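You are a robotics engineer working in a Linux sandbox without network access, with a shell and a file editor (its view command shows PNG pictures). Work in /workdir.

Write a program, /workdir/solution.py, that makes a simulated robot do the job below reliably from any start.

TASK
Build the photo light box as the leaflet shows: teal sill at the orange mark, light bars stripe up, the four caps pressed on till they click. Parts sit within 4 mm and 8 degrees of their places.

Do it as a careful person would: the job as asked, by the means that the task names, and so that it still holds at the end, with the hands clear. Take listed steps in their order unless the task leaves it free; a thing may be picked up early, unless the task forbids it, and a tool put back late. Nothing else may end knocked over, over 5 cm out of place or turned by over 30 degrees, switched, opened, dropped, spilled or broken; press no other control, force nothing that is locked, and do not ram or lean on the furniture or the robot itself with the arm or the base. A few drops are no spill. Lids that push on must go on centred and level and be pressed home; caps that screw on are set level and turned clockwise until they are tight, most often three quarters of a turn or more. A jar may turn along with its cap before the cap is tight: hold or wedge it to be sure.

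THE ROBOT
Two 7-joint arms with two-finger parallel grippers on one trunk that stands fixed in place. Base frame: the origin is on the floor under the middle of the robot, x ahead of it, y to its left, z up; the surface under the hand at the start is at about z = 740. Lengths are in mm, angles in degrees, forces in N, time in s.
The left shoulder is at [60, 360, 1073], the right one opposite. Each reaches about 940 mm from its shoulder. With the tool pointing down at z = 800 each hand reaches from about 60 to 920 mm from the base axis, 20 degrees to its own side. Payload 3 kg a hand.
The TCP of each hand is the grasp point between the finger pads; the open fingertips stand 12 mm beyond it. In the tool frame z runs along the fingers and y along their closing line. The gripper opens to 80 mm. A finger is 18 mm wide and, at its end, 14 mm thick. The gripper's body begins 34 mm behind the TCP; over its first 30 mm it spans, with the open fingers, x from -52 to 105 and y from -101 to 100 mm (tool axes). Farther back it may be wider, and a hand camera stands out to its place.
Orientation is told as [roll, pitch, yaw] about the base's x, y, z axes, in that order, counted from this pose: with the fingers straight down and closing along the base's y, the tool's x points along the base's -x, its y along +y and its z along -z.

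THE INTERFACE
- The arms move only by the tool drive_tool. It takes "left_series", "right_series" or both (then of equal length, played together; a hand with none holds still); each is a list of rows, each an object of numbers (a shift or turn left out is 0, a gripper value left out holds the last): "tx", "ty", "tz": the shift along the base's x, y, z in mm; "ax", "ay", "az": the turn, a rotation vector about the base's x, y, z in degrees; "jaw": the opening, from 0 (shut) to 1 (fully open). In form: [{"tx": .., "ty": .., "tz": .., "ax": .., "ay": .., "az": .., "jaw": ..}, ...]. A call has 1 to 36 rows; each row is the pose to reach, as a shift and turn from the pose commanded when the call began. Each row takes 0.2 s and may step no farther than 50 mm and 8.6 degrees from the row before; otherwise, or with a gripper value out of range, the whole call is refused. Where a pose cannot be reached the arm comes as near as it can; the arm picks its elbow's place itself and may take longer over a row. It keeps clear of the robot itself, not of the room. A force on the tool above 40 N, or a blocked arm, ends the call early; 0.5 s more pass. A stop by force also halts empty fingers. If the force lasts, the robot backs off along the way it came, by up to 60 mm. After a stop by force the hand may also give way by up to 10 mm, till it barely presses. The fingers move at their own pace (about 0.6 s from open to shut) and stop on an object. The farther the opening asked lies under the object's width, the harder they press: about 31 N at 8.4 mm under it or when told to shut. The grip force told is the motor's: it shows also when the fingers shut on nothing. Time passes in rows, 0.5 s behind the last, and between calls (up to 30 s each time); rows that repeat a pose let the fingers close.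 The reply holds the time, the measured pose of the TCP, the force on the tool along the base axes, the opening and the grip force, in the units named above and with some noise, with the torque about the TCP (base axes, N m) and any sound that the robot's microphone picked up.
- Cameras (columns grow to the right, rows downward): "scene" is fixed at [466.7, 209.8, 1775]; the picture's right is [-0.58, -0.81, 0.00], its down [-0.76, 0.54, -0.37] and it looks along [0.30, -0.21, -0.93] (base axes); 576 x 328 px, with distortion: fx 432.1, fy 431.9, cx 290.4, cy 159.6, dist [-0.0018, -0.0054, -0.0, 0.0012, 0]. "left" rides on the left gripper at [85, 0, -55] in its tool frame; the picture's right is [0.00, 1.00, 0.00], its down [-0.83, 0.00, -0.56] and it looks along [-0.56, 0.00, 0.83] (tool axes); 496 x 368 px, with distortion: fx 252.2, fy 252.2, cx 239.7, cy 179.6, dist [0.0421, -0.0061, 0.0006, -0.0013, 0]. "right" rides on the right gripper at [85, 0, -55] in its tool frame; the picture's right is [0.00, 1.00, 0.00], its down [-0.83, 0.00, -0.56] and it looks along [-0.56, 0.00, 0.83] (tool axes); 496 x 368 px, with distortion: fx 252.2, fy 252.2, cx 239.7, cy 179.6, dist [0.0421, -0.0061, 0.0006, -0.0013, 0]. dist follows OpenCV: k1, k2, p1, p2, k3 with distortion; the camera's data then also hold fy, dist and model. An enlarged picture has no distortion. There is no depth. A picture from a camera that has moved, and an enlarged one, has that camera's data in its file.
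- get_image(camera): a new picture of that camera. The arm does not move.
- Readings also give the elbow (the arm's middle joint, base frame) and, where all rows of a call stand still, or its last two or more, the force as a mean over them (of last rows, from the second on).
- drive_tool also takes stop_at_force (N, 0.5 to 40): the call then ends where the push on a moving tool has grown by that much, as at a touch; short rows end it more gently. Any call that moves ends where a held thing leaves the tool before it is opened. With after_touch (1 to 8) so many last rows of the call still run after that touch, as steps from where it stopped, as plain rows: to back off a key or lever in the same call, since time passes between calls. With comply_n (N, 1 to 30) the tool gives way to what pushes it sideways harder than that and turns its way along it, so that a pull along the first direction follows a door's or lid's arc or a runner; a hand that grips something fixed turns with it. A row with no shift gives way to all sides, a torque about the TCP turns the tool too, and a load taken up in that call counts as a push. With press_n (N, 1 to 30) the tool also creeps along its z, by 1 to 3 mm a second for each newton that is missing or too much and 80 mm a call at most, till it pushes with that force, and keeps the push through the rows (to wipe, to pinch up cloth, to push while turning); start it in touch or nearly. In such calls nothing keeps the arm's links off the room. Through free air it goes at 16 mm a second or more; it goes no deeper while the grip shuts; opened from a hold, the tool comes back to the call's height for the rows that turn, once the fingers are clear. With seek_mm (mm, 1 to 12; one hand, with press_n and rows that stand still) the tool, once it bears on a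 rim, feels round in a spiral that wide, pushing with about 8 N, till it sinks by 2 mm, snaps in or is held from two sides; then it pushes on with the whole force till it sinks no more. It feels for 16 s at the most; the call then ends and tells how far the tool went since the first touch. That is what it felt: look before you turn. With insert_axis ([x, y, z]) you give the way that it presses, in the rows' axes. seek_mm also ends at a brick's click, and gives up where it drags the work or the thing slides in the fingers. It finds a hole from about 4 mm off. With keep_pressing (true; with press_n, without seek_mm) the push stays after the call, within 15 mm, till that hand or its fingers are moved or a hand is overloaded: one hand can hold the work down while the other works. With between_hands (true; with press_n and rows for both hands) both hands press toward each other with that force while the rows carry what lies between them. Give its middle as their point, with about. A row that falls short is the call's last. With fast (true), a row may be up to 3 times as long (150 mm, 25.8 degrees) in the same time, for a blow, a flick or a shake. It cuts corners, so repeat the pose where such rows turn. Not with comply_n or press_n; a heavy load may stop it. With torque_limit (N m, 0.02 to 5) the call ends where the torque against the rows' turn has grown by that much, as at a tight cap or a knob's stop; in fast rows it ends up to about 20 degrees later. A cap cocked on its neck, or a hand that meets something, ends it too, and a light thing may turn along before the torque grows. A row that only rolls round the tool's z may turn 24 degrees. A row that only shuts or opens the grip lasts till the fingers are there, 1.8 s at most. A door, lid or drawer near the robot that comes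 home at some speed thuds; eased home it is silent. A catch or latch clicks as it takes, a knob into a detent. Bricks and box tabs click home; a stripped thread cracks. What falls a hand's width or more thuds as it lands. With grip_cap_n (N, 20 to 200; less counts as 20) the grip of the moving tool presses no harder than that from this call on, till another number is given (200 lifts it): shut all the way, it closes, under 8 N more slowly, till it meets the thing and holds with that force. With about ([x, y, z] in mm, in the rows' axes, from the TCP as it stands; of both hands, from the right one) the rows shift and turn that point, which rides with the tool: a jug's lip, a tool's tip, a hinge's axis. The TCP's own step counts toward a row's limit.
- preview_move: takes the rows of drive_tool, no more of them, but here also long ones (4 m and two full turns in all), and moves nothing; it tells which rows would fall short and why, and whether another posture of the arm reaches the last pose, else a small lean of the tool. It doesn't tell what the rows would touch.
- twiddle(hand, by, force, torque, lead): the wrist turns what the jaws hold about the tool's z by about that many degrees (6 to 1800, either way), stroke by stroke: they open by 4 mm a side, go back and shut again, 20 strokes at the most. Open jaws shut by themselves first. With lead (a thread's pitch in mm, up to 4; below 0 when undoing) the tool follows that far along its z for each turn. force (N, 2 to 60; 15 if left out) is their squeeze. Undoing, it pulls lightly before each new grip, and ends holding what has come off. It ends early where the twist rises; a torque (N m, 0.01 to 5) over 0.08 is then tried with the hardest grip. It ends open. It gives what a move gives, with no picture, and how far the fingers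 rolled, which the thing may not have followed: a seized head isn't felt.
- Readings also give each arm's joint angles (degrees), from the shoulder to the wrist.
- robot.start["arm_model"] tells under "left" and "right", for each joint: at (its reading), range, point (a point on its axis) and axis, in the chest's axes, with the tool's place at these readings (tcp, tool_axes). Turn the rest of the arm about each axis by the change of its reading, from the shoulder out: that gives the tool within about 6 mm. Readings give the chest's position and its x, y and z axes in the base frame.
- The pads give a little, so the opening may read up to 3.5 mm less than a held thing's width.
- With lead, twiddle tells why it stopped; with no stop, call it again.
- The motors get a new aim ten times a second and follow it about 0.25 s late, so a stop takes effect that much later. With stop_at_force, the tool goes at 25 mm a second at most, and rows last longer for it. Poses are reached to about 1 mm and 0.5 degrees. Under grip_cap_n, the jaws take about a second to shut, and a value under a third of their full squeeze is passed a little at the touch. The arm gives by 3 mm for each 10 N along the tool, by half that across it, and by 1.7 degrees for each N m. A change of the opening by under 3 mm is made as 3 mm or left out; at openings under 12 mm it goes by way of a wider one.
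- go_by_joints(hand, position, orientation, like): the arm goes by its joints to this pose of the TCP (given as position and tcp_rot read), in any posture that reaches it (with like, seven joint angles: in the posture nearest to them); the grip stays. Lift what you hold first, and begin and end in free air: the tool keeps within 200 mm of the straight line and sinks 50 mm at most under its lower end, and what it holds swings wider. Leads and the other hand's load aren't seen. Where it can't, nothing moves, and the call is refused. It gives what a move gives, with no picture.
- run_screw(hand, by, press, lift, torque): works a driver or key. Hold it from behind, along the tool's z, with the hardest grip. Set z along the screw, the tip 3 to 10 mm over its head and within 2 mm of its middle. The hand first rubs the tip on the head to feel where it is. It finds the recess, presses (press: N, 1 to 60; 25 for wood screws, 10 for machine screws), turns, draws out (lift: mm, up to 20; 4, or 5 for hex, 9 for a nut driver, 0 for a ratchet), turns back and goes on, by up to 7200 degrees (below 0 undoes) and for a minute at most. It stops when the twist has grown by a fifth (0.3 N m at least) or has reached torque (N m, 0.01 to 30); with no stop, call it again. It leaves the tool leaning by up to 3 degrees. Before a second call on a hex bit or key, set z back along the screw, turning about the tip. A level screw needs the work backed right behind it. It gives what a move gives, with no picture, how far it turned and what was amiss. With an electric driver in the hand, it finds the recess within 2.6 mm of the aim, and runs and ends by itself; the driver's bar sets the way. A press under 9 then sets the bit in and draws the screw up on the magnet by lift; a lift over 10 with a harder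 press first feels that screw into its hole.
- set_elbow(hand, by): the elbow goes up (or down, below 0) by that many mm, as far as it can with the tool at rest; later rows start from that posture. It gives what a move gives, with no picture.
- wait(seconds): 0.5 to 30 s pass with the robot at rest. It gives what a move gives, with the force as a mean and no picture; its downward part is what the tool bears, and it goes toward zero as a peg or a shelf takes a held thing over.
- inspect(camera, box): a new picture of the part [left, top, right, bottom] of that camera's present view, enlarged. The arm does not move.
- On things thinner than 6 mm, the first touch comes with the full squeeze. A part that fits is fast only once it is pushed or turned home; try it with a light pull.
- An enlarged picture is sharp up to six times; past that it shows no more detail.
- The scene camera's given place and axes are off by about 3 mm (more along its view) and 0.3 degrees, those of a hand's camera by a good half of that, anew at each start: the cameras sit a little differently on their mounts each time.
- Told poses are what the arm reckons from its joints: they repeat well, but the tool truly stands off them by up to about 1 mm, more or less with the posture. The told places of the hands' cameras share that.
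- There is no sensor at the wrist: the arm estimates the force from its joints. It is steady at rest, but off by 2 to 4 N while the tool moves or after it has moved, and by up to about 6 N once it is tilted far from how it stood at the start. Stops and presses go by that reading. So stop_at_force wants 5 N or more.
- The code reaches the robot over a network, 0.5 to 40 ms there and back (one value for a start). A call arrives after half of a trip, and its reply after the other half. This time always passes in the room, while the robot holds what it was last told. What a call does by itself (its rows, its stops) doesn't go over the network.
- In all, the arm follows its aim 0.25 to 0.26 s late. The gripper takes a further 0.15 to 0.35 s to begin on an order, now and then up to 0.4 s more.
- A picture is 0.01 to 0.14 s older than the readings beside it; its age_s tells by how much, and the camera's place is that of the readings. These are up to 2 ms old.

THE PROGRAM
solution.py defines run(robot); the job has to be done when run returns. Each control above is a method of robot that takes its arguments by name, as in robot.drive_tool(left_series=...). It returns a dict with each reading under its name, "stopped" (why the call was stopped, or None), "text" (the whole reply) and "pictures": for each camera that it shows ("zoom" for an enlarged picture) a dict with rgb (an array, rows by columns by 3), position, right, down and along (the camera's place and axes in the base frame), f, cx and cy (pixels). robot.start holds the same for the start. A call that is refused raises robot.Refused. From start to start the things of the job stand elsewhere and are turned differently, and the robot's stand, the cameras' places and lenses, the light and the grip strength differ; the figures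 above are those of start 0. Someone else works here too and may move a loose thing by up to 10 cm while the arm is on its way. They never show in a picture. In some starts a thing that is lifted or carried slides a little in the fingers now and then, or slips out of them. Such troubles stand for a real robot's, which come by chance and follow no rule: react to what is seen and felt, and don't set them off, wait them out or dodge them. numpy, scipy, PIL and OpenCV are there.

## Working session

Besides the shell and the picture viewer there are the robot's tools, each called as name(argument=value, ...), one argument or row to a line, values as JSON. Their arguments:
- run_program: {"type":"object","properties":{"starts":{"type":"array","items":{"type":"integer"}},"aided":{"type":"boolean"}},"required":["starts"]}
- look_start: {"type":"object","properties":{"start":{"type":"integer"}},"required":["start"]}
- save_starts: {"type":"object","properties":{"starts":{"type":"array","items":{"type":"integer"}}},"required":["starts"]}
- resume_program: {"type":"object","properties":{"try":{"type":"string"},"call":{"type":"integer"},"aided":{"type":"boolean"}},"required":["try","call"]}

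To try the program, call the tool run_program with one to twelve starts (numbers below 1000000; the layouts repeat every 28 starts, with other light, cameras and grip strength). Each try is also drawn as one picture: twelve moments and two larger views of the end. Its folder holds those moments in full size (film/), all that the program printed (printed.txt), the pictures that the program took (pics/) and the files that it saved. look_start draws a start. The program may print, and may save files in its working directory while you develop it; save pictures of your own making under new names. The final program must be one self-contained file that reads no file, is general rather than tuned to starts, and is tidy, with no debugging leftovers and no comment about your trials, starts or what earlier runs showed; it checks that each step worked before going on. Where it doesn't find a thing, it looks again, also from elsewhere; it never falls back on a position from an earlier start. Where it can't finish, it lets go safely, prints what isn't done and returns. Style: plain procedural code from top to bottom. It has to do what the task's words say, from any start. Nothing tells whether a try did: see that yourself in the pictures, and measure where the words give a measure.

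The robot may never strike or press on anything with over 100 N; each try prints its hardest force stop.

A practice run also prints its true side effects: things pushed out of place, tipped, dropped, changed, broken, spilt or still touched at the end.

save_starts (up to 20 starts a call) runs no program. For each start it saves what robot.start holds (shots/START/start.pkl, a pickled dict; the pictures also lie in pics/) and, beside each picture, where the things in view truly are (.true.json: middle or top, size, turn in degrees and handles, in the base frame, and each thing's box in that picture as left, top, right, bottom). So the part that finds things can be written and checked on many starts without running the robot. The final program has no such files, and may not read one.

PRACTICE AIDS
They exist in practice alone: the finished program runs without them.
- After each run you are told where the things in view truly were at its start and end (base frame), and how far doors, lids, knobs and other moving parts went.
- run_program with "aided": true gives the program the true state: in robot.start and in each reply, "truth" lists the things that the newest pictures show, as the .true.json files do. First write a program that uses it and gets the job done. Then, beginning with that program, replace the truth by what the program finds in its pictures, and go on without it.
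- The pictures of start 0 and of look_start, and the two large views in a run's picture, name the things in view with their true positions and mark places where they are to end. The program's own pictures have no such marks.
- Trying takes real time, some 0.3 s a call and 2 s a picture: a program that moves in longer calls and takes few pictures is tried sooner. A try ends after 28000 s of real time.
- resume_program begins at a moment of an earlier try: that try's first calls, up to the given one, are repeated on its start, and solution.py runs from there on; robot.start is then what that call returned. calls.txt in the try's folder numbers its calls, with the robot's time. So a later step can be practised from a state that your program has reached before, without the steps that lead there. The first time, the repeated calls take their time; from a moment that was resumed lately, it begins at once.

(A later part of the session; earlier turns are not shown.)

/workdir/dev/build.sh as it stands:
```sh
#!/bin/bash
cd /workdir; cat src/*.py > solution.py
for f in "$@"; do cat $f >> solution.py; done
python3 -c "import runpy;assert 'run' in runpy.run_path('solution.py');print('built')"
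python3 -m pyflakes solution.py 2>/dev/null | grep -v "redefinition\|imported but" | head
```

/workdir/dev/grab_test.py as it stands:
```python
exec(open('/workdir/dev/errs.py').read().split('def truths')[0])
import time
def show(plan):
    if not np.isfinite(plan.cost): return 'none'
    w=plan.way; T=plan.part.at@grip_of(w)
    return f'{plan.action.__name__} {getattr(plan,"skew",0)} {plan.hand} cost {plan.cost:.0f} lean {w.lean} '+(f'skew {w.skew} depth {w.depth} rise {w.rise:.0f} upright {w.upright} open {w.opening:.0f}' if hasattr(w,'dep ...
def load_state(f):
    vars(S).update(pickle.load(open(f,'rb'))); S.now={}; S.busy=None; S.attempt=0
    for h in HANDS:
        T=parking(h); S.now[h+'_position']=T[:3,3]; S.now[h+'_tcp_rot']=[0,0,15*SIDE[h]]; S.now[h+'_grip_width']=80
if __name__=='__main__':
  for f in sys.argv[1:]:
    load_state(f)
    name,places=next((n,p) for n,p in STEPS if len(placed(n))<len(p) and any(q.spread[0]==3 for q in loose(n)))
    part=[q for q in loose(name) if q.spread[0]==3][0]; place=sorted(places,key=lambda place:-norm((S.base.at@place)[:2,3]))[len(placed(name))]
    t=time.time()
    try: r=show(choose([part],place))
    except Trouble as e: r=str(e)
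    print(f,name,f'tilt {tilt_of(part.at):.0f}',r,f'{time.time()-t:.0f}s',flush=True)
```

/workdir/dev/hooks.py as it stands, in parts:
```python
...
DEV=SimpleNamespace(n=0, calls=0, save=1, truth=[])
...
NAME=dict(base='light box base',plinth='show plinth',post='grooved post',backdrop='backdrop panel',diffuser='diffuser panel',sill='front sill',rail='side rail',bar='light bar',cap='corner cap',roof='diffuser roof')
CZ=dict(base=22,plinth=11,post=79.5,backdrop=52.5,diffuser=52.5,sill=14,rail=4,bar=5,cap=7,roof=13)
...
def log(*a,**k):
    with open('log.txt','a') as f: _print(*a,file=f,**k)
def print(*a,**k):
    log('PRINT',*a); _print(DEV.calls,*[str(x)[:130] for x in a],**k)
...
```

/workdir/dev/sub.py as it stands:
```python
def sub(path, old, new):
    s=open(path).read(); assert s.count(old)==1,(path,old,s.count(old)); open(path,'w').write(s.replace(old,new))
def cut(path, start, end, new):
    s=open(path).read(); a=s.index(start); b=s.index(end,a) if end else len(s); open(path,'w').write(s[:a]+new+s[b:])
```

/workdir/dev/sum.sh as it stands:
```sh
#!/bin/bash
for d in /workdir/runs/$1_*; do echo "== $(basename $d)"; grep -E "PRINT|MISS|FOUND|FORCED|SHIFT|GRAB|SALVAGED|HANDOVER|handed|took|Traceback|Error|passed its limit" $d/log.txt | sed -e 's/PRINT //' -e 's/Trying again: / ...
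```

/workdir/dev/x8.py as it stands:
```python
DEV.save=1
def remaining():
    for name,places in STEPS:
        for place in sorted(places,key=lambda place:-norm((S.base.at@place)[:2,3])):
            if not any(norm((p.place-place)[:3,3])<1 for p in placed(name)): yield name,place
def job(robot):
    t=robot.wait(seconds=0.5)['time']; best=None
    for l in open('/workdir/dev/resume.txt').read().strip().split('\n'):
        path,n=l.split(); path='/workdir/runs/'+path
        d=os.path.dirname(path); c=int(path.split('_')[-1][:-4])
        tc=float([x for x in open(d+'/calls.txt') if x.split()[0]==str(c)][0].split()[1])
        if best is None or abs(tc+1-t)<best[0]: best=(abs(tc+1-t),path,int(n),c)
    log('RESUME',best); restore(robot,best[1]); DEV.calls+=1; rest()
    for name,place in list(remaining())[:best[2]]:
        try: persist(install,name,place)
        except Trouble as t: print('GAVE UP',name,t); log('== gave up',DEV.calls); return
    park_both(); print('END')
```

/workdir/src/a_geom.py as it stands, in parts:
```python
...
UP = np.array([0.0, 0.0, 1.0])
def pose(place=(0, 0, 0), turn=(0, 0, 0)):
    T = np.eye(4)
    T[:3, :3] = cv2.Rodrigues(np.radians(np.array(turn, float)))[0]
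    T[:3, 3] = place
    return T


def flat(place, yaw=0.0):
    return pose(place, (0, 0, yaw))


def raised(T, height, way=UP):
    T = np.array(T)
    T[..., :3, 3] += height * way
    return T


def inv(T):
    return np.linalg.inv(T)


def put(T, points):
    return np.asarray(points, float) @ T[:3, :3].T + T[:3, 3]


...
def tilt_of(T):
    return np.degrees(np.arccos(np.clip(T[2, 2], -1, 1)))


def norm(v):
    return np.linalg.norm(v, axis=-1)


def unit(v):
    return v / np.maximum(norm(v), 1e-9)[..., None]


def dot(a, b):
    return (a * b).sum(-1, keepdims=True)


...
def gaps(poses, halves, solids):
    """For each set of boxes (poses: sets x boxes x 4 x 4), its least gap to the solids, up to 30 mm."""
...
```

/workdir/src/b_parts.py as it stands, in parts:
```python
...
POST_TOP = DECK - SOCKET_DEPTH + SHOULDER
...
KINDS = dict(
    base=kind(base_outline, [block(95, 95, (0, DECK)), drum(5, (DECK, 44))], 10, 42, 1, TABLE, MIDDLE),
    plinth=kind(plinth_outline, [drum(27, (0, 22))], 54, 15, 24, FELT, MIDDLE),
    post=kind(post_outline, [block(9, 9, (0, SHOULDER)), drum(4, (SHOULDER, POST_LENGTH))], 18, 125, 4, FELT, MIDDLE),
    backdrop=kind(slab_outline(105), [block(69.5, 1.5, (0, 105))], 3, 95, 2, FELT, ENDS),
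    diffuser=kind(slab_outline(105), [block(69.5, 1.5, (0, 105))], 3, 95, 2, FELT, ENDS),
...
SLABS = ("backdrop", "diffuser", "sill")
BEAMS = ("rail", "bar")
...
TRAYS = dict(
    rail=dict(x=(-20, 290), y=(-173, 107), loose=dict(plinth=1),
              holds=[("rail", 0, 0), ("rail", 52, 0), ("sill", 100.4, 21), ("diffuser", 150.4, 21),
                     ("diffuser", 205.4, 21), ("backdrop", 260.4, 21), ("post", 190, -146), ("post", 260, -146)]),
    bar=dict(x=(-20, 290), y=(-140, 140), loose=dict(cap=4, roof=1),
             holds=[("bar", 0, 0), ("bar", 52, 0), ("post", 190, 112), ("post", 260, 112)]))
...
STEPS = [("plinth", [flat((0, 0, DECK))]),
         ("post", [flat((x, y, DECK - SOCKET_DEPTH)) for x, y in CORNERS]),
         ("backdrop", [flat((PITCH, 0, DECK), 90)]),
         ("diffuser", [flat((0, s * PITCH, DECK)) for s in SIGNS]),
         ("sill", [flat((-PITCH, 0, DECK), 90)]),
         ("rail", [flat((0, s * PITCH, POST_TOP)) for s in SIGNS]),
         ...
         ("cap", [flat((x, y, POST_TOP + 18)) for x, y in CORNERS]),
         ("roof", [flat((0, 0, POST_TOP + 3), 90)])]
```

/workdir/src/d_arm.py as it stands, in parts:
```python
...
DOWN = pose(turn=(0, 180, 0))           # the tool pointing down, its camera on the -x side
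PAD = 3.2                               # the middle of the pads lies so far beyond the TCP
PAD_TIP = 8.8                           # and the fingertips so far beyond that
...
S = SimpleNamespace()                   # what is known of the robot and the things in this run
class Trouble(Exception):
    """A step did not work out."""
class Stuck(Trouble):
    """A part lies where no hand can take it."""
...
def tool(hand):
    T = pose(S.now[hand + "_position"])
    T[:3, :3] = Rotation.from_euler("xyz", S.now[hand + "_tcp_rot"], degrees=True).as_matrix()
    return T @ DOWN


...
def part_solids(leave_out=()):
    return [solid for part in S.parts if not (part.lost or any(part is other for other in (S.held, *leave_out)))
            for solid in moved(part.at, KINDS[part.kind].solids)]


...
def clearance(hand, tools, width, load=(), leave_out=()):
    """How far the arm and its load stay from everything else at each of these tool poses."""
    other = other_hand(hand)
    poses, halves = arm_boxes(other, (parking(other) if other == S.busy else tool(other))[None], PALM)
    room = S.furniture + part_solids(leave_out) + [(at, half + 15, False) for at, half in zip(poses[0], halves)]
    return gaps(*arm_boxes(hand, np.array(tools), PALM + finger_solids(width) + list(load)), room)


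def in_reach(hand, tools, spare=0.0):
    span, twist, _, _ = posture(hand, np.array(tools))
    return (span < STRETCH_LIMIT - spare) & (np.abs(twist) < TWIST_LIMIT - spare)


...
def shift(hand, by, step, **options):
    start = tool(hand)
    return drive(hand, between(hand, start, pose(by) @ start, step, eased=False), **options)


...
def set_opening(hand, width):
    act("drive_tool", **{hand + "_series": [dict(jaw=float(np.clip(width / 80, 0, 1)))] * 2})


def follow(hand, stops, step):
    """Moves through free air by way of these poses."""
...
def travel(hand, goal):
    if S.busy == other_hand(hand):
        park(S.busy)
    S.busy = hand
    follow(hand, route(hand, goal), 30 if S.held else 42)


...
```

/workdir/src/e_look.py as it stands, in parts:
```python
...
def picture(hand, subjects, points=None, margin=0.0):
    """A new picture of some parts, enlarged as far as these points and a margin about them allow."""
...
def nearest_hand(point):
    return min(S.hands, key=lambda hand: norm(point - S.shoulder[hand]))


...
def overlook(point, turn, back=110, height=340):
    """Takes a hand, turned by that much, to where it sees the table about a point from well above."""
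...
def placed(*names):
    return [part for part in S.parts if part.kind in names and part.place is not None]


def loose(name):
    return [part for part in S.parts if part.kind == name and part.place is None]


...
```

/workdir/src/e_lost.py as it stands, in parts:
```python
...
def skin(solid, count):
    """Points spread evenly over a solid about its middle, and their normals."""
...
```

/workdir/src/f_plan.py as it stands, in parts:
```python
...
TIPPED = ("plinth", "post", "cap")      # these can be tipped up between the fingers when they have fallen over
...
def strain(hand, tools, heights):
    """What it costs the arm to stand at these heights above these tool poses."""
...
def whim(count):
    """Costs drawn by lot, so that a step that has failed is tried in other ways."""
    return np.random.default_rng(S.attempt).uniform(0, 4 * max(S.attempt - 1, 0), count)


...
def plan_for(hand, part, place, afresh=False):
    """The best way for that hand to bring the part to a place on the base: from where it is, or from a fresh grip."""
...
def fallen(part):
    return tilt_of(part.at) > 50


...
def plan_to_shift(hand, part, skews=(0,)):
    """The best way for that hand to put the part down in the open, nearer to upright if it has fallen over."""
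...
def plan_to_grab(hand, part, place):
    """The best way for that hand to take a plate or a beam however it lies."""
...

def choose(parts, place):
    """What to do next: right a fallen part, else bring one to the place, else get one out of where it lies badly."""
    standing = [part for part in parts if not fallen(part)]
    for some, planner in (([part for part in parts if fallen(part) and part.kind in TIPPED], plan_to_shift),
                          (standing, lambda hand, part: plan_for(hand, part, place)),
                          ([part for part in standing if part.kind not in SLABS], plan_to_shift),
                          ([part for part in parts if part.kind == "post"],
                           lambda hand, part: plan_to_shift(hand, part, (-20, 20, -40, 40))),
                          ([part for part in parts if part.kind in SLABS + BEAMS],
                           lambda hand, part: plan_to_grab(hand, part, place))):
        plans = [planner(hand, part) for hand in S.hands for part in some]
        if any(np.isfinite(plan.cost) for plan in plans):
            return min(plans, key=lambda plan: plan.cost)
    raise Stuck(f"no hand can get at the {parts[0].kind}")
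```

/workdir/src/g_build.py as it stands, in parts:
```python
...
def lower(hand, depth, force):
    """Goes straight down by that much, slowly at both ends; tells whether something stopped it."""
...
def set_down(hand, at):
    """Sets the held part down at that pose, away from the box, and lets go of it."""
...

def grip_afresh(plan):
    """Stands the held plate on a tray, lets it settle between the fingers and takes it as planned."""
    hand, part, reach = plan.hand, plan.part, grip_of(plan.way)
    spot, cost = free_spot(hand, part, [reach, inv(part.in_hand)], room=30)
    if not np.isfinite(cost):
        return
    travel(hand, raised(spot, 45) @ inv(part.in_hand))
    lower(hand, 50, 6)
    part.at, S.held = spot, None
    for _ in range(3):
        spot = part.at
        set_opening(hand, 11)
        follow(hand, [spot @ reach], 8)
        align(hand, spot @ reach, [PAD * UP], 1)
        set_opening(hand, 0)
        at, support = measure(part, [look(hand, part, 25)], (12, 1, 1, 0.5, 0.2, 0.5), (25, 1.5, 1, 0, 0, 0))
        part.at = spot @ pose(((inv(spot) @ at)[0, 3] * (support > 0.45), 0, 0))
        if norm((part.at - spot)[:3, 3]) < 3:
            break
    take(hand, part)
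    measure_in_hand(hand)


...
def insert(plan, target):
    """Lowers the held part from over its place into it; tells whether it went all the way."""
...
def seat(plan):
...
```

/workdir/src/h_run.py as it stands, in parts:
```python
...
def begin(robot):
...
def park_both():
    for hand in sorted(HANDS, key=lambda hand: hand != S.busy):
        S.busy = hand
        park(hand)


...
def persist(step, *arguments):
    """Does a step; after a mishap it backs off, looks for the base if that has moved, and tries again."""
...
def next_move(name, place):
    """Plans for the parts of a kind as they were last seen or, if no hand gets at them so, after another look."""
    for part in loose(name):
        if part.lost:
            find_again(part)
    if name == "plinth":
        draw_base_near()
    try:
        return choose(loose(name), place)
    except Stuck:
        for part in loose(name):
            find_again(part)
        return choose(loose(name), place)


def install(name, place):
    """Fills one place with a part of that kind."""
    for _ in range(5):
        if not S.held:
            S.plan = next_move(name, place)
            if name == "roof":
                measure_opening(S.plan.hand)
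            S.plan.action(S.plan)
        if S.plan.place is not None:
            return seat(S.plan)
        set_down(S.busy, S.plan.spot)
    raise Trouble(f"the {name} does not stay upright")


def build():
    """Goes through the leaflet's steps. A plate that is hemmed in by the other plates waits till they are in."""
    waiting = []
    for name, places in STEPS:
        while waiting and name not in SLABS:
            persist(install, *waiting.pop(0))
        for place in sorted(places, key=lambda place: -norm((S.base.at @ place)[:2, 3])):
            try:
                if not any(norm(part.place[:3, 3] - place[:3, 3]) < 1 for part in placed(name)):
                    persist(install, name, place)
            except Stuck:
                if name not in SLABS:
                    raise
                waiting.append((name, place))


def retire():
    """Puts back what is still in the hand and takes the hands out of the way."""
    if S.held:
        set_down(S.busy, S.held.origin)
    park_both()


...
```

View /tmp/m.png

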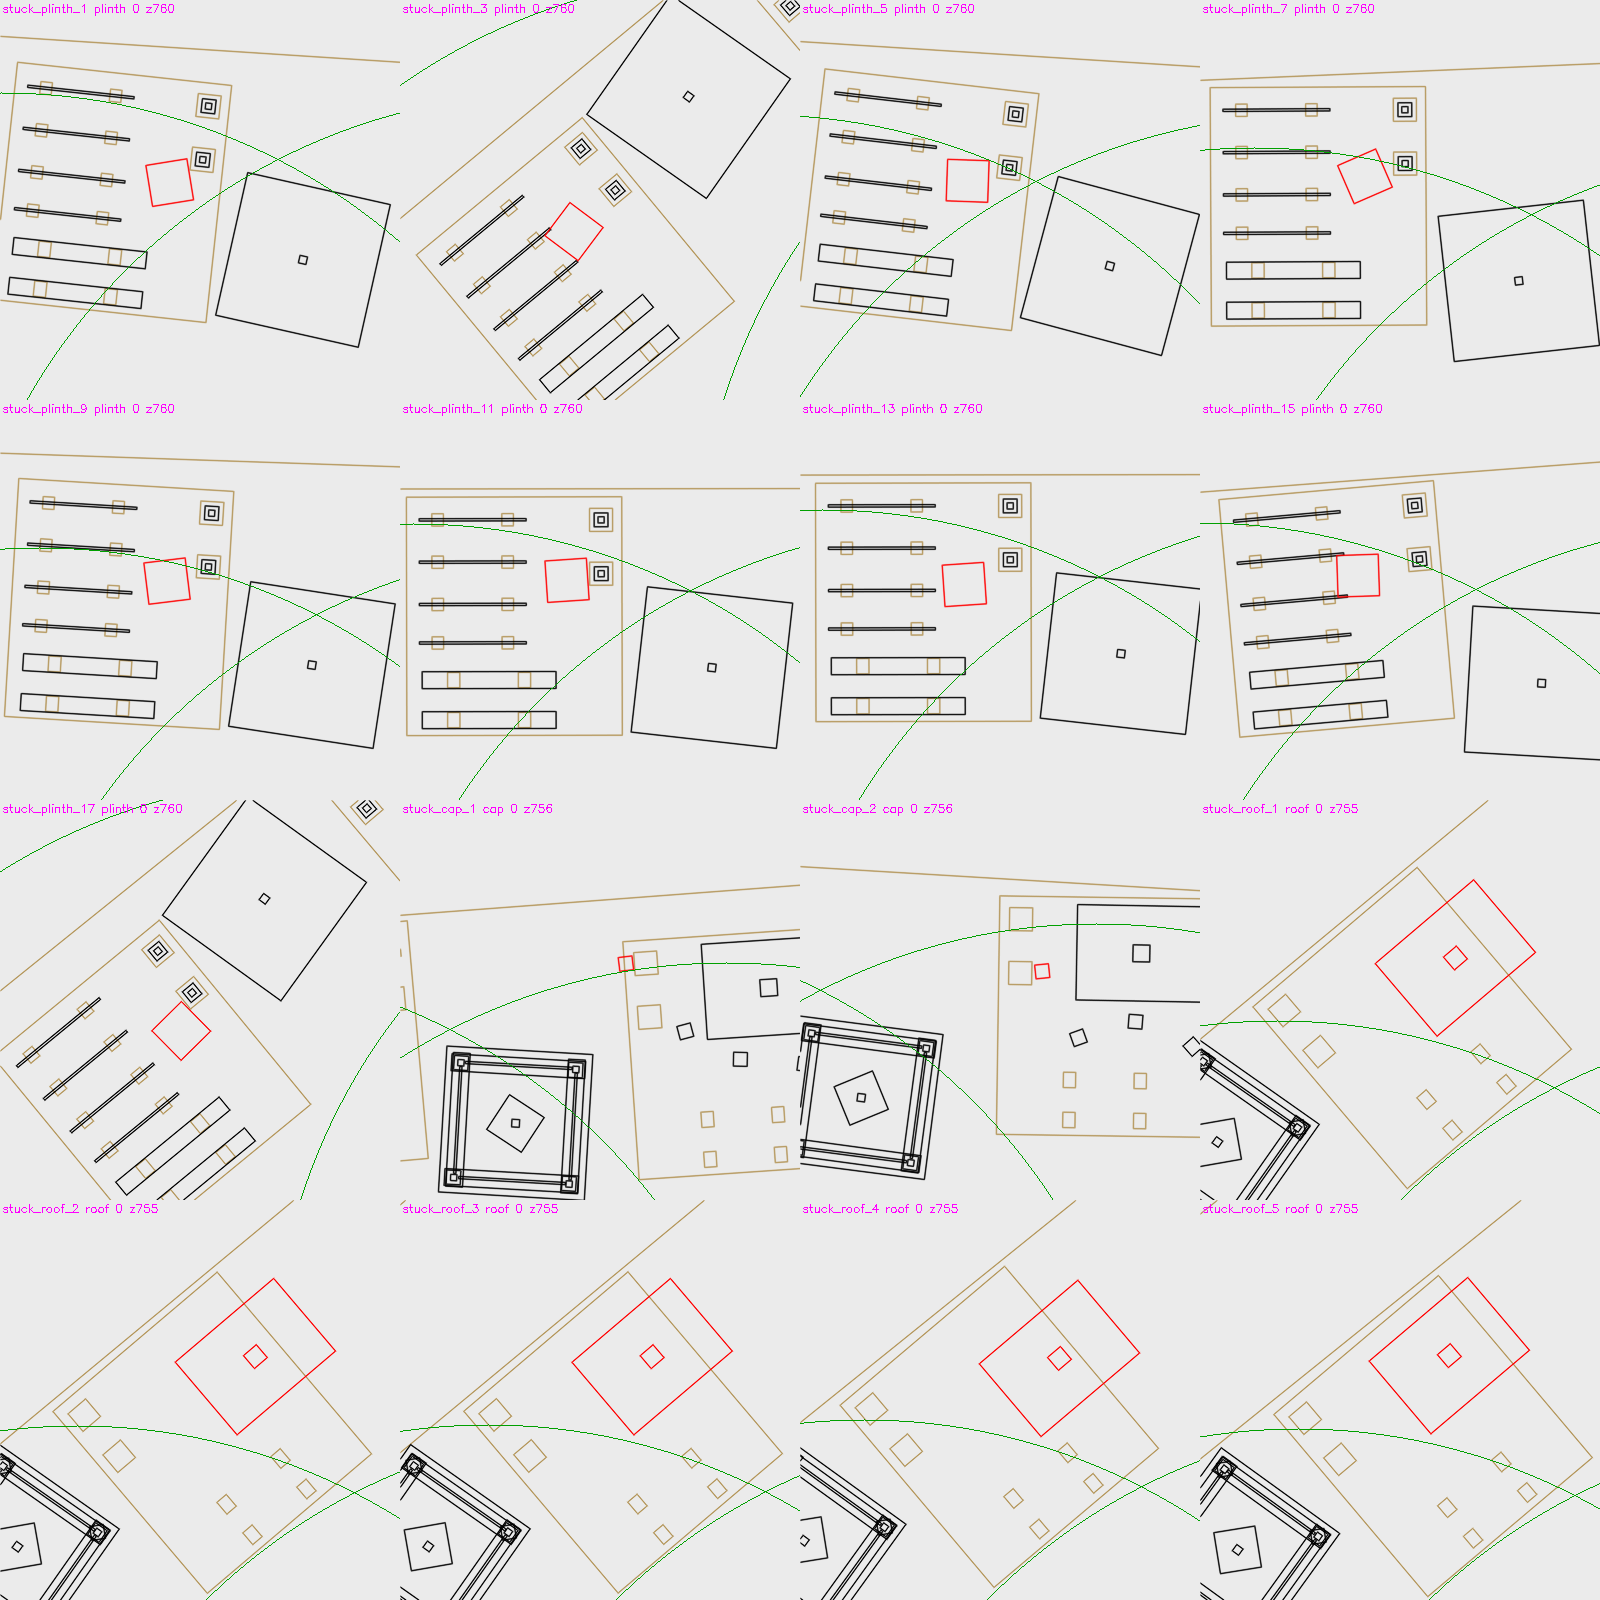

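```bash
cd /workdir; cat > /tmp/p.py <<'EOF'
import sys; sys.path.insert(0,'/workdir/dev')
from sub import *
cut('src/f_plan.py','def choose(',None,'''def plan_to_take(parts, place):
    """The plan to right a fallen part, else to bring one to the place, else to get one out of where it lies badly."""
    standing = [part for part in parts if not fallen(part)]
    for some, planner in (([part for part in parts if fallen(part) and part.kind in TIPPED], plan_to_shift),
                          (standing, lambda hand, part: plan_for(hand, part, place)),
                          ([part for part in standing if part.kind not in SLABS], plan_to_shift),
                          ([part for part in parts if part.kind == "post"],
                           lambda hand, part: plan_to_shift(hand, part, (-20, 20, -40, 40))),
                          ([part for part in parts if part.kind in SLABS + BEAMS],
                           lambda hand, part: plan_to_grab(hand, part, place))):
        plans = [planner(hand, part) for hand in S.hands for part in some]
        if any(np.isfinite(plan.cost) for plan in plans):
            return min(plans, key=lambda plan: plan.cost)
    return None


def ways_to_touch(part):
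    """The ways to rest both fingertips, or one of an open hand, on top of the part; the best first."""
    solid = KINDS[part.kind].solids[0]
    points, normals = skin(solid, 400)
    points = (0.7 * points + 0.3 * normals * dot(points, normals))[normals @ part.at[2, :3] > 0.8]
    points = put(part.at @ solid[0], points[::len(points) // 16 + 1])
    leans = [(0, 0, 0)] + [put(flat((0, 0, 0), way), (lean, 0, 0)) for lean in (18, 36, 52) for way in range(0, 360, 45)]
    turns = np.array([pose(turn=lean) @ flat((0, 0, 0), yaw) @ DOWN for lean in leans for yaw in range(0, 360, 20)])
    ways = []
    for hand, side in product(S.hands if len(points) else (), (0, -1, 1)):
        tips = (0, 47 * side, PAD + PAD_TIP) - np.clip(10 * turns[:, 2, :3], -1, 1) * (9.5, 7.5 if side else 14.5, 0)
        tools = np.repeat(turns[None], len(points), 0)
        tools[..., :3, 3] = points[:, None] - np.einsum("nij,nj->ni", turns[:, :3, :3], tips)
        cost = np.add.outer(2 * norm((points - points.mean(0)) / solid[1].max()), 10 * (1 + turns[:, 2, 2])).ravel()
        tools = tools.reshape(-1, 4, 4)
        cost += strain(hand, tools, (0, 50)) + abs(side) + whim(len(tools))
        for height in (6, 25, 50):
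            for some in np.array_split(np.flatnonzero(np.isfinite(cost)), 8):
                cost[some[clearance(hand, raised(tools[some], height), 80 * abs(side)) < 4]] = np.inf
        ways += [SimpleNamespace(cost=cost[k], hand=hand, tool=tools[k], opening=80 * abs(side))
                 for k in np.argsort(cost)[:100] if np.isfinite(cost[k])]
    return sorted(ways, key=lambda way: way.cost)


def plan_to_drag(part, place):
    """The plan to draw a part with a fingertip along a free way, to where a hand can take it."""
    start, ways = part.at, ways_to_touch(part)
    middle, half, is_round = KINDS[part.kind].solids[0]
    inward = unit(S.shoulder[nearest_hand(start[:3, 3])] - start[:3, 3])
    shifts = [put(flat((0, 0, 0), way), (length, 0, 0)) for length in (45, 80, 120) for way in range(0, 360, 20)]
    for by in sorted(shifts, key=lambda by: norm(by) / 60 - 2 * unit(by) @ inward):
        path = [pose(t * by) for t in np.linspace(0, 1, 9)]
        room = np.min([gaps(np.array([[T @ raised(start, 3) @ middle] for T in path]), half[None] * size,
                            S.furniture + part_solids([part])) for size in [(0.8, 0.8, 1) if is_round else 1]], 0)
        along = put(inv(S.bench), (path[-1] @ start @ middle)[:3, 3])[0]
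        if room.min() < min(room[0], 2) - 1.5 or along < S.front:
            continue
        way = next((way for way in ways if in_reach(way.hand, path @ way.tool).all() and clearance(
            way.hand, raised(path @ way.tool, 2), way.opening, leave_out=[part]).min() > 3), None)
        part.at = pose(0.75 * by) @ start
        helps = way and plan_to_take([part], place)
        part.at = start
        if helps:
            return SimpleNamespace(action=drag, part=part, by=by, **vars(way))
    return None


def choose(parts, place):
    plan = plan_to_take(parts, place)
    for part in parts:
        plan = plan or plan_to_drag(part, place)
    if not plan:
        raise Stuck(f"no hand can get at the {parts[0].kind}")
    return plan


'''.replace('''np.min([gaps(np.array([[T @ raised(start, 3) @ middle] for T in path]), half[None] * size,
                            S.furniture + part_solids([part])) for size in [(0.8, 0.8, 1) if is_round else 1]], 0)''','''gaps((path @ raised(start, 3) @ middle)[:, None], half[None] * (1 - 0.2 * is_round * (1 - UP)),
                    S.furniture + part_solids([part]))''').replace('path = [pose(t * by) for t in np.linspace(0, 1, 9)]','path = np.array([pose(t * by) for t in np.linspace(0, 1, 9)])'))
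sub('src/g_build.py','''def grip_afresh(''','''def drag(plan):
    """Draws a part along under a fingertip."""
    hand, part = plan.hand, plan.part
    set_opening(hand, plan.opening)
    travel(hand, raised(plan.tool, 50))
    follow(hand, [raised(plan.tool, 12)], 15)
    part.lost = True
    if lower(hand, 22, 6):
        shift(hand, plan.by, 3, press_n=7, insert_axis=[0, 0, -1])
        part.at = part.origin = pose(plan.by) @ part.at
    shift(hand, 60 * UP, 10)


def grip_afresh(''')
sub('src/h_run.py','''        if S.plan.place is not None:
            return seat(S.plan)
        set_down(S.busy, S.plan.spot)
    raise Trouble(f"the {name} does not stay upright")''','''        if S.held and S.plan.place is not None:
            return seat(S.plan)
        if S.held:
            set_down(S.busy, S.plan.spot)
    raise Trouble(f"the {name} does not come to lie so that it can be put in")''')
open('dev/hooks.py','a').write('''
_drag=drag
def drag(plan):
    log('DRAG',plan.part.kind,plan.hand,'by',plan.by,'open',plan.opening,'tooltilt',round(180-tilt_of(plan.tool)),'call',DEV.calls); _drag(plan)
''')
sub('dev/sum.sh','SHIFT|','SHIFT|DRAG|')
EOF
python3 /tmp/p.py; cat > dev/drag_test.py <<'EOF'
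exec(open('/workdir/dev/grab_test.py').read().split("if __name__")[0])
for f in sys.argv[1:]:
    load_state(f)
    name,places=next((n,p) for n,p in STEPS if len(placed(n))<len(p) and any(q.spread[0]==3 for q in loose(n)))
    part=[q for q in loose(name) if q.spread[0]==3][0]; part.lost=False; place=sorted(places,key=lambda place:-norm((S.base.at@place)[:2,3]))[-1]
    t=time.time()
    try:
        p=choose([part],place); r=f'drag {p.hand} by {p.by} open {p.opening} tilt {180-tilt_of(p.tool):.0f} cost {p.cost:.1f}' if p.action is drag else show(p)
    except Trouble as e: r=str(e)
    print(f[-28:],name,f'tilt {tilt_of(part.at):.0f}',r,f'{time.time()-t:.0f}s',flush=True)
EOF
export OMP_NUM_THREADS=1; timeout 560 python3 dev/drag_test.py runs/031_start84/state_136.pkl /tmp/stuck_plinth_*.pkl > /tmp/o0 2>&1 & timeout 560 python3 dev/drag_test.py /tmp/stuck_cap_*.pkl /tmp/stuck_roof_[123].pkl runs/028_start61/state_518.pkl runs/021_start8/state_315.pkl runs/028_start59/state_477.pkl > /tmp/o1 2>&1; wait; cat /tmp/o0 /tmp/o1
```

```text
ns/031_start84/state_136.pkl plinth tilt 0 drag left by [-42.3  15.4   0. ] open 80 tilt 0 cost 2.5 3s
/tmp/stuck_plinth_1.pkl plinth tilt 0 drag left by [-42.3  15.4   0. ] open 0 tilt 18 cost 1.7 4s
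/tmp/stuck_plinth_10.pkl plinth tilt 0 drag left by [-42.3 -15.4   0. ] open 80 tilt 18 cost 2.2 3s
/tmp/stuck_plinth_11.pkl plinth tilt 0 drag left by [-45.   0.   0.] open 80 tilt 0 cost 1.9 4s
/tmp/stuck_plinth_12.pkl plinth tilt 0 no hand can get at the plinth 2s
/tmp/stuck_plinth_13.pkl plinth tilt 0 drag left by [-42.3  15.4   0. ] open 0 tilt 36 cost 2.6 3s
/tmp/stuck_plinth_14.pkl plinth tilt 0 drag left by [-45.   0.   0.] open 0 tilt 18 cost 1.9 3s
/tmp/stuck_plinth_15.pkl plinth tilt 0 drag left by [-40.  -69.3   0. ] open 80 tilt 52 cost 6.2 3s
/tmp/stuck_plinth_16.pkl plinth tilt 0 no hand can get at the plinth 2s
/tmp/stuck_plinth_17.pkl plinth tilt 0 drag left by [-42.3 -15.4   0. ] open 80 tilt 18 cost 2.6 4s
/tmp/stuck_plinth_18.pkl plinth tilt 0 drag left by [-61.3 -51.4   0. ] open 80 tilt 52 cost 6.3 5s
/tmp/stuck_plinth_2.pkl plinth tilt 0 drag left by [-42.3  15.4   0. ] open 80 tilt 0 cost 2.4 3s
/tmp/stuck_plinth_3.pkl plinth tilt 0 no hand can get at the plinth 4s
/tmp/stuck_plinth_4.pkl plinth tilt 0 no hand can get at the plinth 4s
/tmp/stuck_plinth_5.pkl plinth tilt 0 drag left by [-42.3  15.4   0. ] open 0 tilt 36 cost 2.5 3s
/tmp/stuck_plinth_6.pkl plinth tilt 0 drag left by [-42.3  15.4   0. ] open 80 tilt 0 cost 2.0 3s
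/tmp/stuck_plinth_7.pkl plinth tilt 0 drag left by [-42.3  15.4   0. ] open 80 tilt 36 cost 4.5 2s
/tmp/stuck_plinth_8.pkl plinth tilt 0 drag left by [-42.3  15.4   0. ] open 0 tilt 36 cost 2.6 2s
/tmp/stuck_plinth_9.pkl plinth tilt 0 drag left by [-42.3  15.4   0. ] open 80 tilt 0 cost 2.3 2s
/tmp/stuck_cap_1.pkl cap tilt 0 drag right by [-45.   0.   0.] open 80 tilt 18 cost 1.9 2s
/tmp/stuck_cap_2.pkl cap tilt 0 drag right by [-45.   0.   0.] open 0 tilt 18 cost 0.8 3s
/tmp/stuck_roof_1.pkl roof tilt 0 drag left by [-42.3  15.4   0. ] open 0 tilt 36 cost 3.6 1s
/tmp/stuck_roof_2.pkl roof tilt 0 drag left by [-42.3  15.4   0. ] open 80 tilt 36 cost 4.2 0s
/tmp/stuck_roof_3.pkl roof tilt 0 drag left by [-42.3  15.4   0. ] open 0 tilt 36 cost 3.8 0s
ns/028_start61/state_518.pkl sill tilt 91 no hand can get at the sill 6s
uns/021_start8/state_315.pkl post tilt 90 no hand can get at the post 1s
ns/028_start59/state_477.pkl diffuser tilt 76 no hand can get at the diffuser 7s
```

```bash
cd /workdir; cat > /tmp/p.py <<'EOF'
import sys; sys.path.insert(0,'/workdir/dev')
from sub import *
cut('src/h_run.py','def build(','def retire(','''def build():
    """Goes through the leaflet's steps. A part that others hem in waits till they are in, as long as it still fits."""
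    waiting = []
    for name, places in STEPS:
        for late, place in waiting:
            if LATEST[late] == name:
                persist(install, late, place)
        for place in sorted(places, key=lambda place: -norm((S.base.at @ place)[:2, 3])):
            try:
                persist(install, name, place)
            except Stuck:
                if name not in LATEST:
                    raise
                waiting.append((name, place))


''')
sub('src/b_parts.py','''         ("roof", [flat((0, 0, POST_TOP + 3), 90)])]
''','''         ("roof", [flat((0, 0, POST_TOP + 3), 90)])]
LATEST = dict(plinth="backdrop", backdrop="rail", diffuser="rail")     # the step before which such a part has to be in
''')
sub('src/h_run.py','''    if name == "plinth":
        draw''','''    if not placed(*KINDS):
        draw''')
EOF
python3 /tmp/p.py; echo "031_start84/state_136.pkl 1" > dev/resume.txt; dev/build.sh dev/hooks.py dev/x8.py
```

```text
built
```

resume_program(
  try="031_start84",
  call=136,
  aided=true,
)

```text
start 84: the program ran to its end; ended at 330 s after 76 calls; force stops 0; side effects: none; picture: runs/032_start84/film.png
truly, at the start (base frame, mm): light box base middle [710.0, -37.0, 762.0], turned -98.0 degrees; show plinth middle [743.0, 143.0, 759.0], turned 163.0 degrees; grooved post middle [872.0, 124.0, 827.0], turned -92.0 degrees; grooved post middle [855.0, -198.0, 827.0], turned -90.0 degrees; grooved post middle [802.0, 126.0, 827.0], turned -92.0 degrees; grooved post middle [785.0, -198.0, 827.0], turned -90.0 degrees; backdrop panel middle [880.0, 291.0, 800.0], turned -92.0 degrees; diffuser panel middle [825.0, 293.0, 800.0], turned -92.0 degrees; diffuser panel middle [770.0, 295.0, 800.0], turned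 -92.0 degrees; front sill middle [718.0, 296.0, 762.0], turned -92.0 degrees; side rail middle [669.0, 277.0, 760.0], turned -92.0 degrees; light bar middle [647.0, -310.0, 761.0], turned -90.0 degrees; side rail middle [617.0, 279.0, 760.0], turned -92.0 degrees; light bar middle [595.0, -310.0, 761.0], turned -90.0 degrees; diffuser roof middle [812.0, -355.0, 761.0], turned -90.0 degrees; corner cap middle [772.0, -233.0, 755.0], turned -12.0 degrees
truly, at the end (base frame, mm): light box base middle [666.0, -19.0, 762.0], turned -97.0 degrees; show plinth middle [666.0, -19.0, 783.0], turned 111.0 degrees; grooved post middle [872.0, 124.0, 827.0], turned -92.0 degrees; grooved post middle [855.0, -198.0, 827.0], turned -90.0 degrees; grooved post middle [802.0, 127.0, 827.0], turned -92.0 degrees; grooved post middle [785.0, -198.0, 827.0], turned -90.0 degrees; backdrop panel middle [880.0, 291.0, 800.0], turned -92.0 degrees; diffuser panel middle [825.0, 293.0, 800.0], turned -92.0 degrees; diffuser panel middle [770.0, 295.0, 800.0], turned -92.0 degrees; front sill middle [718.0, 296.0, 762.0], turned -92.0 degrees; side rail middle [669.0, 277.0, 760.0], turned -92.0 degrees; light bar middle [647.0, -310.0, 761.0], turned -90.0 degrees; side rail middle [617.0, 279.0, 760.0], turned -92.0 degrees; light bar middle [595.0, -310.0, 761.0], turned -90.0 degrees; diffuser roof middle [812.0, -355.0, 761.0], turned -90.0 degrees; corner cap middle [772.0, -233.0, 755.0], turned -12.0 degrees
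193 Trying again: the plinth did not go in.
212 END
```

```bash
cd /workdir; cut -c1-160 runs/032_start84/log.txt; head -12 runs/032_start84/joints.txt | cut -c1-170; grep -E "^19[0-3] " runs/032_start84/truth.txt | grep -o "show plinth[^;]*"
```

```text
RESUME (0.0, '/workdir/runs/031_start84/state_136.pkl', 1, 136)
DRAG plinth left by [-42.29  15.39   0.  ] open 80 tooltilt 0 call 138
  STOP 142 stopped in row 11 (left hand): the force on the tool changed by as much as was asked
== checkpoint lost plinth call 144 t 221.8
FOUND plinth [750.39 193.06 759.85] tilt 0 37s ('err', array([0.39, 0.06, 0.85]), 0)
== checkpoint found plinth call 168 t 257.2
PLAN plinth left 6.6 -20 [ 0.    0.   17.72] 0 0
  fit1 measure sup 0.88 at [749.83 192.94 748.  ] d [-0.57  0.05 -0.85] [ 0.04  0.11 -0.  ]
  fit2 measure sup 0.72 at [749.62 193.14 748.11] d [-0.18  0.23  0.11] [ 0.08 -0.08 -0.  ]
  fit3 measure sup 0.76 at [749.76 193.01 748.07] d [-0.06  0.06  0.07] [ 0.09 -0.04  0.  ]
  fit4 measure_in_hand sup 0.69 at [749.99 193.07 777.69] d [ 0.1   0.02 -0.09] [-0.1  -0.22 -0.  ]
  fit5 measure_in_hand sup 0.71 at [749.94 193.06 777.69] d [0.11 0.03 1.92] [-0.11  0.2  -0.  ]
  fit6 measure_in_hand sup 0.73 at [749.93 193.06 777.66] d [0.09 0.05 7.89] [-0.12  0.13 -0.  ]
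  fit7 measure sup 0.94 at [666.69 -18.89 739.76] d [ 0.16  0.54 -0.16] [-0.06 -0.05  0.09]
  fit8 measure_in_hand sup 0.81 at [666.08 -18.33 808.63] d [0.07 0.01 0.03] [-0.07 -0.06 -0.  ]
  fit9 measure_in_hand sup 0.81 at [666.05 -18.32 808.64] d [0.07 0.01 2.05] [-0.11  0.4  -0.  ]
  fit10 measure_in_hand sup 0.81 at [666.04 -18.32 808.6 ] d [0.04 0.03 8.01] [-0.1   0.28 -0.  ]
  STOP 191 stopped in row 10 (left hand): the force on the tool changed by as much as was asked
   lowered [0.56 0.62 9.15] [-2.1, 0.6, -0.4]
   MISS 192
PRINT Trying again: the plinth did not go in.
  fit11 measure sup 0.96 at [666.54 -18.57 739.61] d [-0.23  0.34 -0.15] [-0.05 -0.06  0.02]
  fit12 measure_in_hand sup 0.77 at [666.53 -18.14 808.98] d [-0.01  0.    0.05] [-0.11 -0.83 -0.  ]
  fit13 measure_in_hand sup 0.78 at [666.48 -18.12 808.93] d [-0.03  0.    2.02] [-0.15 -0.53 -0.  ]
  fit14 measure_in_hand sup 0.54 at [665.83 -17.61 810.83] d [1.25 0.01 4.09] [-0.23 -5.14 -0.  ]
  fit15 measure_in_hand sup 0.39 at [665.73 -17.46 812.24] d [-0.69 -0.08  5.34] [-0.11 -0.55  0.  ]
  fit16 measure_in_hand sup 0.78 at [666.48 -18.12 808.95] d [-0.02  0.    8.04] [-0.15 -0.49 -0.  ]
  fit17 measure_in_hand sup 0.34 at [666.49 -18.11 808.37] d [-0.47 -0.05  7.44] [ 0.  -6.5  0. ]
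  fit18 measure_in_hand sup 0.28 at [666.17 -17.91 806.56] d [-0.56  0.07  5.72] [-0.3   1.77 -0.  ]
  STOP 206 stopped in row 16 (left hand): the force on the tool changed by as much as was asked
   lowered [0.27 0.22 0.67] [-1.3, 0.3, 1.3]
  fit19 measure sup 0.88 at [666.5  -19.23 772.04] d [ 0.34 -0.55  0.42] [ 0.01 -0.1   0.  ]
== checkpoint plinth call 210 t 324.4
PRINT END
138 wait [672.6, 229.6, 1079.9] [-0.1, 0.0, -23.7] [21.9, 13.5, -11.0, 99.8, 2.9, 67.0, -13.6] [-1.9, -0.9, 0.0] 80.1
139 drive_tool [672.6, 229.6, 1079.9] [-0.1, 0.0, -23.7] [21.9, 13.5, -11.0, 99.8, 2.9, 67.0, -13.6] [-1.8, -0.7, -0.2] 80.1
140 drive_tool [713.3, 211.1, 832.6] [0.2, 0.1, 59.6] [30.4, 41.0, -19.8, 98.1, 18.6, 44.4, 61.3] [-0.9, -0.3, 0.8] 80.1
141 drive_tool [713.2, 211.1, 794.1] [-0.3, 0.0, 60.1] [29.4, 45.0, -18.3, 97.5, 20.1, 40.4, 60.8] [-0.9, -0.1, 1.3] 80.1
142 drive_tool [714.1, 212.0, 782.0] [-0.4, 0.0, 60.1] [28.9, 46.4, -17.8, 97.0, 20.5, 39.4, 60.6] [-0.4, -0.3, 1.7] 80.1
143 drive_tool [673.9, 227.8, 783.9] [-1.6, -0.3, 60.4] [29.8, 40.2, -17.7, 108.9, 21.5, 32.5, 58.5] [1.0, 1.3, 9.7] 80.1
144 drive_tool [671.1, 227.4, 838.5] [-0.3, 0.0, 60.1] [31.9, 33.7, -20.4, 110.1, 18.1, 38.9, 60.7] [-1.0, -0.7, -0.1] 80.1
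145 drive_tool [623.8, 225.7, 1080.2] [0.2, -0.2, -13.1] [28.1, 5.1, -15.1, 111.1, 1.2, 63.8, -0.6] [-2.0, -0.3, -0.5] 80.1
146 wait [623.8, 225.7, 1080.1] [0.2, -0.2, -13.1] [28.1, 5.1, -15.1, 111.0, 1.2, 63.8, -0.6] [-2.1, -0.2, -0.5] 80.1
148 drive_tool [717.9, 310.0, 1079.3] [-0.1, 0.1, -83.7] [14.4, 19.9, -11.8, 90.9, 4.1, 69.8, -81.8] [-1.8, -0.3, -0.3] 80.1
149 wait [717.8, 309.6, 1079.7] [0.0, 0.1, -83.6] [14.5, 19.8, -11.8, 90.9, 4.1, 69.8, -81.8] [-1.7, -0.3, -0.2] 80.1
151 drive_tool [809.5, 252.7, 1080.5] [-0.2, -0.1, -153.2] [9.2, 44.4, -2.0, 51.0, 1.3, 84.9, -145.5] [-1.3, 0.4, -0.1] 80.1
show plinth [668.0, -19.0, 792.0] 110.0 1
```

```bash
cd /workdir; cat > dev/x12.py <<'EOF'
DEV.save=0
def where(hand,part):
    DEV.truth=[]; overlook(part.at[:3,3],0); picture(S.busy,[])
    m=put(part.at,CZ[part.kind]*UP); t=min([u for u in DEV.truth if u['name']==NAME[part.kind]],key=lambda u:norm(u['centre']-m)); return t
def job(robot):
    begin(robot); persist(park_both); persist(survey)
    for hand in S.hands: persist(calibrate,hand)
    for name in TRAYS: persist(take_stock,name)
    rng=np.random.default_rng(int(abs(S.base.at[0,3]*1000))%100000)
    for name in ('plinth','cap','roof'):
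        part=loose(name)[0]
        for k in range(5):
            ways=ways_to_touch(part); middle,half,rnd=KINDS[name].solids[0]
            for _ in range(300):
                by=put(flat((0,0,0),rng.uniform(0,360)),(30,0,0)); way=ways[rng.integers(len(ways))]
                path=np.array([pose(t*by) for t in np.linspace(0,1,9)])
                room=gaps((path@raised(part.at,3)@middle)[:,None],half[None],S.furniture+part_solids([part]))
                if room.min()>2 and norm((pose(by)@part.at-part.origin)[:3,3])<35 and in_reach(way.hand,path@way.tool).all() and clearance(way.hand,raised(path@way.tool,2),way.opening,leave_out=[part]).min()>3: break
            else: continue
            a=where(way.hand,part); o=part.origin
            drag(SimpleNamespace(part=part,by=by,**vars(way))); b=where(way.hand,part); d=np.subtract(b['centre'],a['centre'])
            log(f"PRINT {name} open {way.opening} tilt {180-tilt_of(way.tool):.0f} dir in tool {unit(by)@way.tool[:3,:3]} moved {d@unit(by):.0f} aside {np.cross(unit(by),d)[2]:.0f} tilt {b['tilt']}")
            part.origin=o; part.lost=False; part.at=flat((*b['centre'][:2],b['centre'][2]-CZ[name]),b['yaw'])
    park_both()
EOF
dev/build.sh dev/hooks.py dev/x12.py
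```

```text
built
```

run_program(
  starts=[63,64],
  aided=true,
)

```text
start 63: the program ran to its end; ended at 393 s after 210 calls; force stops 1, the hardest at 40 N; side effects: none; picture: runs/033_start63/film.png
truly, at the start (base frame, mm): light box base middle [764.0, -91.0, 762.0], turned -92.0 degrees; show plinth middle [578.0, 97.0, 759.0], turned 112.0 degrees; grooved post middle [829.0, 71.0, 827.0], turned -96.0 degrees; grooved post middle [856.0, -262.0, 827.0], turned -91.0 degrees; grooved post middle [759.0, 78.0, 827.0], turned -96.0 degrees; grooved post middle [786.0, -261.0, 827.0], turned -91.0 degrees; backdrop panel middle [848.0, 237.0, 800.0], turned -96.0 degrees; diffuser panel middle [793.0, 242.0, 800.0], turned -96.0 degrees; diffuser panel middle [739.0, 248.0, 800.0], turned -96.0 degrees; front sill middle [687.0, 253.0, 762.0], turned -96.0 degrees; side rail middle [637.0, 237.0, 760.0], turned -96.0 degrees; light bar middle [646.0, -370.0, 761.0], turned -91.0 degrees; side rail middle [585.0, 242.0, 760.0], turned -96.0 degrees; light bar middle [594.0, -369.0, 761.0], turned -91.0 degrees; diffuser roof middle [810.0, -418.0, 761.0], turned -91.0 degrees; corner cap middle [725.0, -279.0, 755.0], turned 95.0 degrees
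truly, at the end (base frame, mm): light box base middle [764.0, -91.0, 762.0], turned -92.0 degrees; show plinth middle [575.0, 90.0, 759.0], turned 113.0 degrees; grooved post middle [829.0, 71.0, 827.0], turned -96.0 degrees; grooved post middle [856.0, -262.0, 827.0], turned -91.0 degrees; grooved post middle [759.0, 78.0, 827.0], turned -96.0 degrees; grooved post middle [786.0, -261.0, 827.0], turned -91.0 degrees; backdrop panel middle [848.0, 237.0, 800.0], turned -96.0 degrees; diffuser panel middle [793.0, 242.0, 800.0], turned -96.0 degrees; diffuser panel middle [738.0, 248.0, 800.0], turned -96.0 degrees; front sill middle [687.0, 253.0, 762.0], turned -96.0 degrees; side rail middle [637.0, 237.0, 760.0], turned -96.0 degrees; light bar middle [646.0, -370.0, 761.0], turned -91.0 degrees; side rail middle [585.0, 242.0, 760.0], turned -96.0 degrees; light bar middle [594.0, -369.0, 761.0], turned -91.0 degrees; diffuser roof middle [808.0, -413.0, 761.0], turned -90.0 degrees; corner cap middle [726.0, -279.0, 755.0], turned 95.0 degrees

start 64: the program ran to its end; ended at 356 s after 208 calls; force stops 1, the hardest at 40 N; side effects: none; picture: runs/033_start64/film.png
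truly, at the start (base frame, mm): light box base middle [757.0, -50.0, 762.0], turned -85.0 degrees; show plinth middle [676.0, 154.0, 759.0], turned 60.0 degrees; grooved post middle [889.0, 131.0, 827.0], turned -96.0 degrees; grooved post middle [886.0, -199.0, 827.0], turned -87.0 degrees; grooved post middle [819.0, 138.0, 827.0], turned -96.0 degrees; grooved post middle [816.0, -202.0, 827.0], turned -87.0 degrees; backdrop panel middle [908.0, 297.0, 800.0], turned -96.0 degrees; diffuser panel middle [853.0, 303.0, 800.0], turned -96.0 degrees; diffuser panel middle [798.0, 308.0, 800.0], turned -96.0 degrees; front sill middle [746.0, 314.0, 762.0], turned -96.0 degrees; side rail middle [696.0, 298.0, 760.0], turned -96.0 degrees; light bar middle [683.0, -320.0, 761.0], turned -87.0 degrees; side rail middle [645.0, 303.0, 760.0], turned -96.0 degrees; light bar middle [631.0, -323.0, 761.0], turned -87.0 degrees; diffuser roof middle [850.0, -358.0, 761.0], turned -87.0 degrees; corner cap middle [752.0, -240.0, 755.0], turned 60.0 degrees
truly, at the end (base frame, mm): light box base middle [757.0, -50.0, 762.0], turned -85.0 degrees; show plinth middle [653.0, 169.0, 759.0], turned 60.0 degrees; grooved post middle [889.0, 131.0, 827.0], turned -96.0 degrees; grooved post middle [886.0, -199.0, 827.0], turned -87.0 degrees; grooved post middle [819.0, 138.0, 827.0], turned -96.0 degrees; grooved post middle [816.0, -202.0, 827.0], turned -87.0 degrees; backdrop panel middle [907.0, 297.0, 800.0], turned -96.0 degrees; diffuser panel middle [853.0, 303.0, 800.0], turned -96.0 degrees; diffuser panel middle [798.0, 308.0, 800.0], turned -96.0 degrees; front sill middle [746.0, 314.0, 762.0], turned -96.0 degrees; side rail middle [696.0, 298.0, 760.0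], turned -96.0 degrees; light bar middle [683.0, -320.0, 761.0], turned -87.0 degrees; side rail middle [645.0, 303.0, 760.0], turned -96.0 degrees; light bar middle [631.0, -323.0, 761.0], turned -87.0 degrees; diffuser roof middle [844.0, -370.0, 761.0], turned -85.0 degrees; corner cap middle [752.0, -240.0, 755.0], turned 60.0 degrees
```

```bash
cd /workdir; grep -h "PRINT\|Error" runs/033_*/log.txt
```

```text
PRINT plinth open 80 tilt 0 dir in tool [-1.    0.02  0.  ] moved 15 aside -1 tilt 0
PRINT plinth open 80 tilt 0 dir in tool [ 0.83 -0.56 -0.  ] moved 9 aside 0 tilt 0
PRINT plinth open 0 tilt 0 dir in tool [-0.66 -0.75  0.  ] moved 4 aside 0 tilt 0
PRINT plinth open 80 tilt 0 dir in tool [-0.08 -1.    0.  ] moved 14 aside -1 tilt 0
PRINT plinth open 80 tilt 18 dir in tool [-0.38 -0.9  -0.21] moved 2 aside 1 tilt 0
PRINT cap open 80 tilt 18 dir in tool [ 0.65 -0.7   0.3 ] moved 0 aside 1 tilt 0
PRINT roof open 80 tilt 0 dir in tool [-0.21 -0.98  0.  ] moved 16 aside 0 tilt 0
PRINT roof open 0 tilt 18 dir in tool [-0.22 -0.95  0.2 ] moved 21 aside 1 tilt 0
PRINT roof open 80 tilt 0 dir in tool [ 0.04  1.   -0.  ] moved 5 aside -0 tilt 0
PRINT roof open 80 tilt 0 dir in tool [-0.51 -0.86  0.  ] moved 19 aside 0 tilt 0
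PRINT roof open 0 tilt 0 dir in tool [ 0.99 -0.13 -0.  ] moved 14 aside -1 tilt 0
PRINT plinth open 80 tilt 0 dir in tool [-1.   -0.03  0.  ] moved 4 aside -0 tilt 0
PRINT plinth open 0 tilt 18 dir in tool [ 0.97  0.05 -0.25] moved 24 aside -1 tilt 0
PRINT plinth open 0 tilt 0 dir in tool [-0.83  0.55  0.  ] moved 24 aside -2 tilt 0
PRINT plinth open 0 tilt 0 dir in tool [-0.75  0.66  0.  ] moved 20 aside -1 tilt 0
PRINT plinth open 0 tilt 18 dir in tool [ 0.57 -0.79 -0.2 ] moved 28 aside 0 tilt 0
PRINT cap open 0 tilt 0 dir in tool [-0.94 -0.35  0.  ] moved 0 aside 0 tilt 0
PRINT roof open 0 tilt 0 dir in tool [ 0.18  0.98 -0.  ] moved 19 aside 1 tilt 0
PRINT roof open 0 tilt 18 dir in tool [-0.86 -0.4   0.31] moved 21 aside -0 tilt 0
PRINT roof open 0 tilt 0 dir in tool [ 0.99  0.13 -0.  ] moved 11 aside 0 tilt 0
PRINT roof open 80 tilt 18 dir in tool [ 0.09  0.97 -0.24] moved 14 aside 0 tilt 0
PRINT roof open 80 tilt 0 dir in tool [ 0.88  0.48 -0.  ] moved 13 aside -2 tilt 0
```

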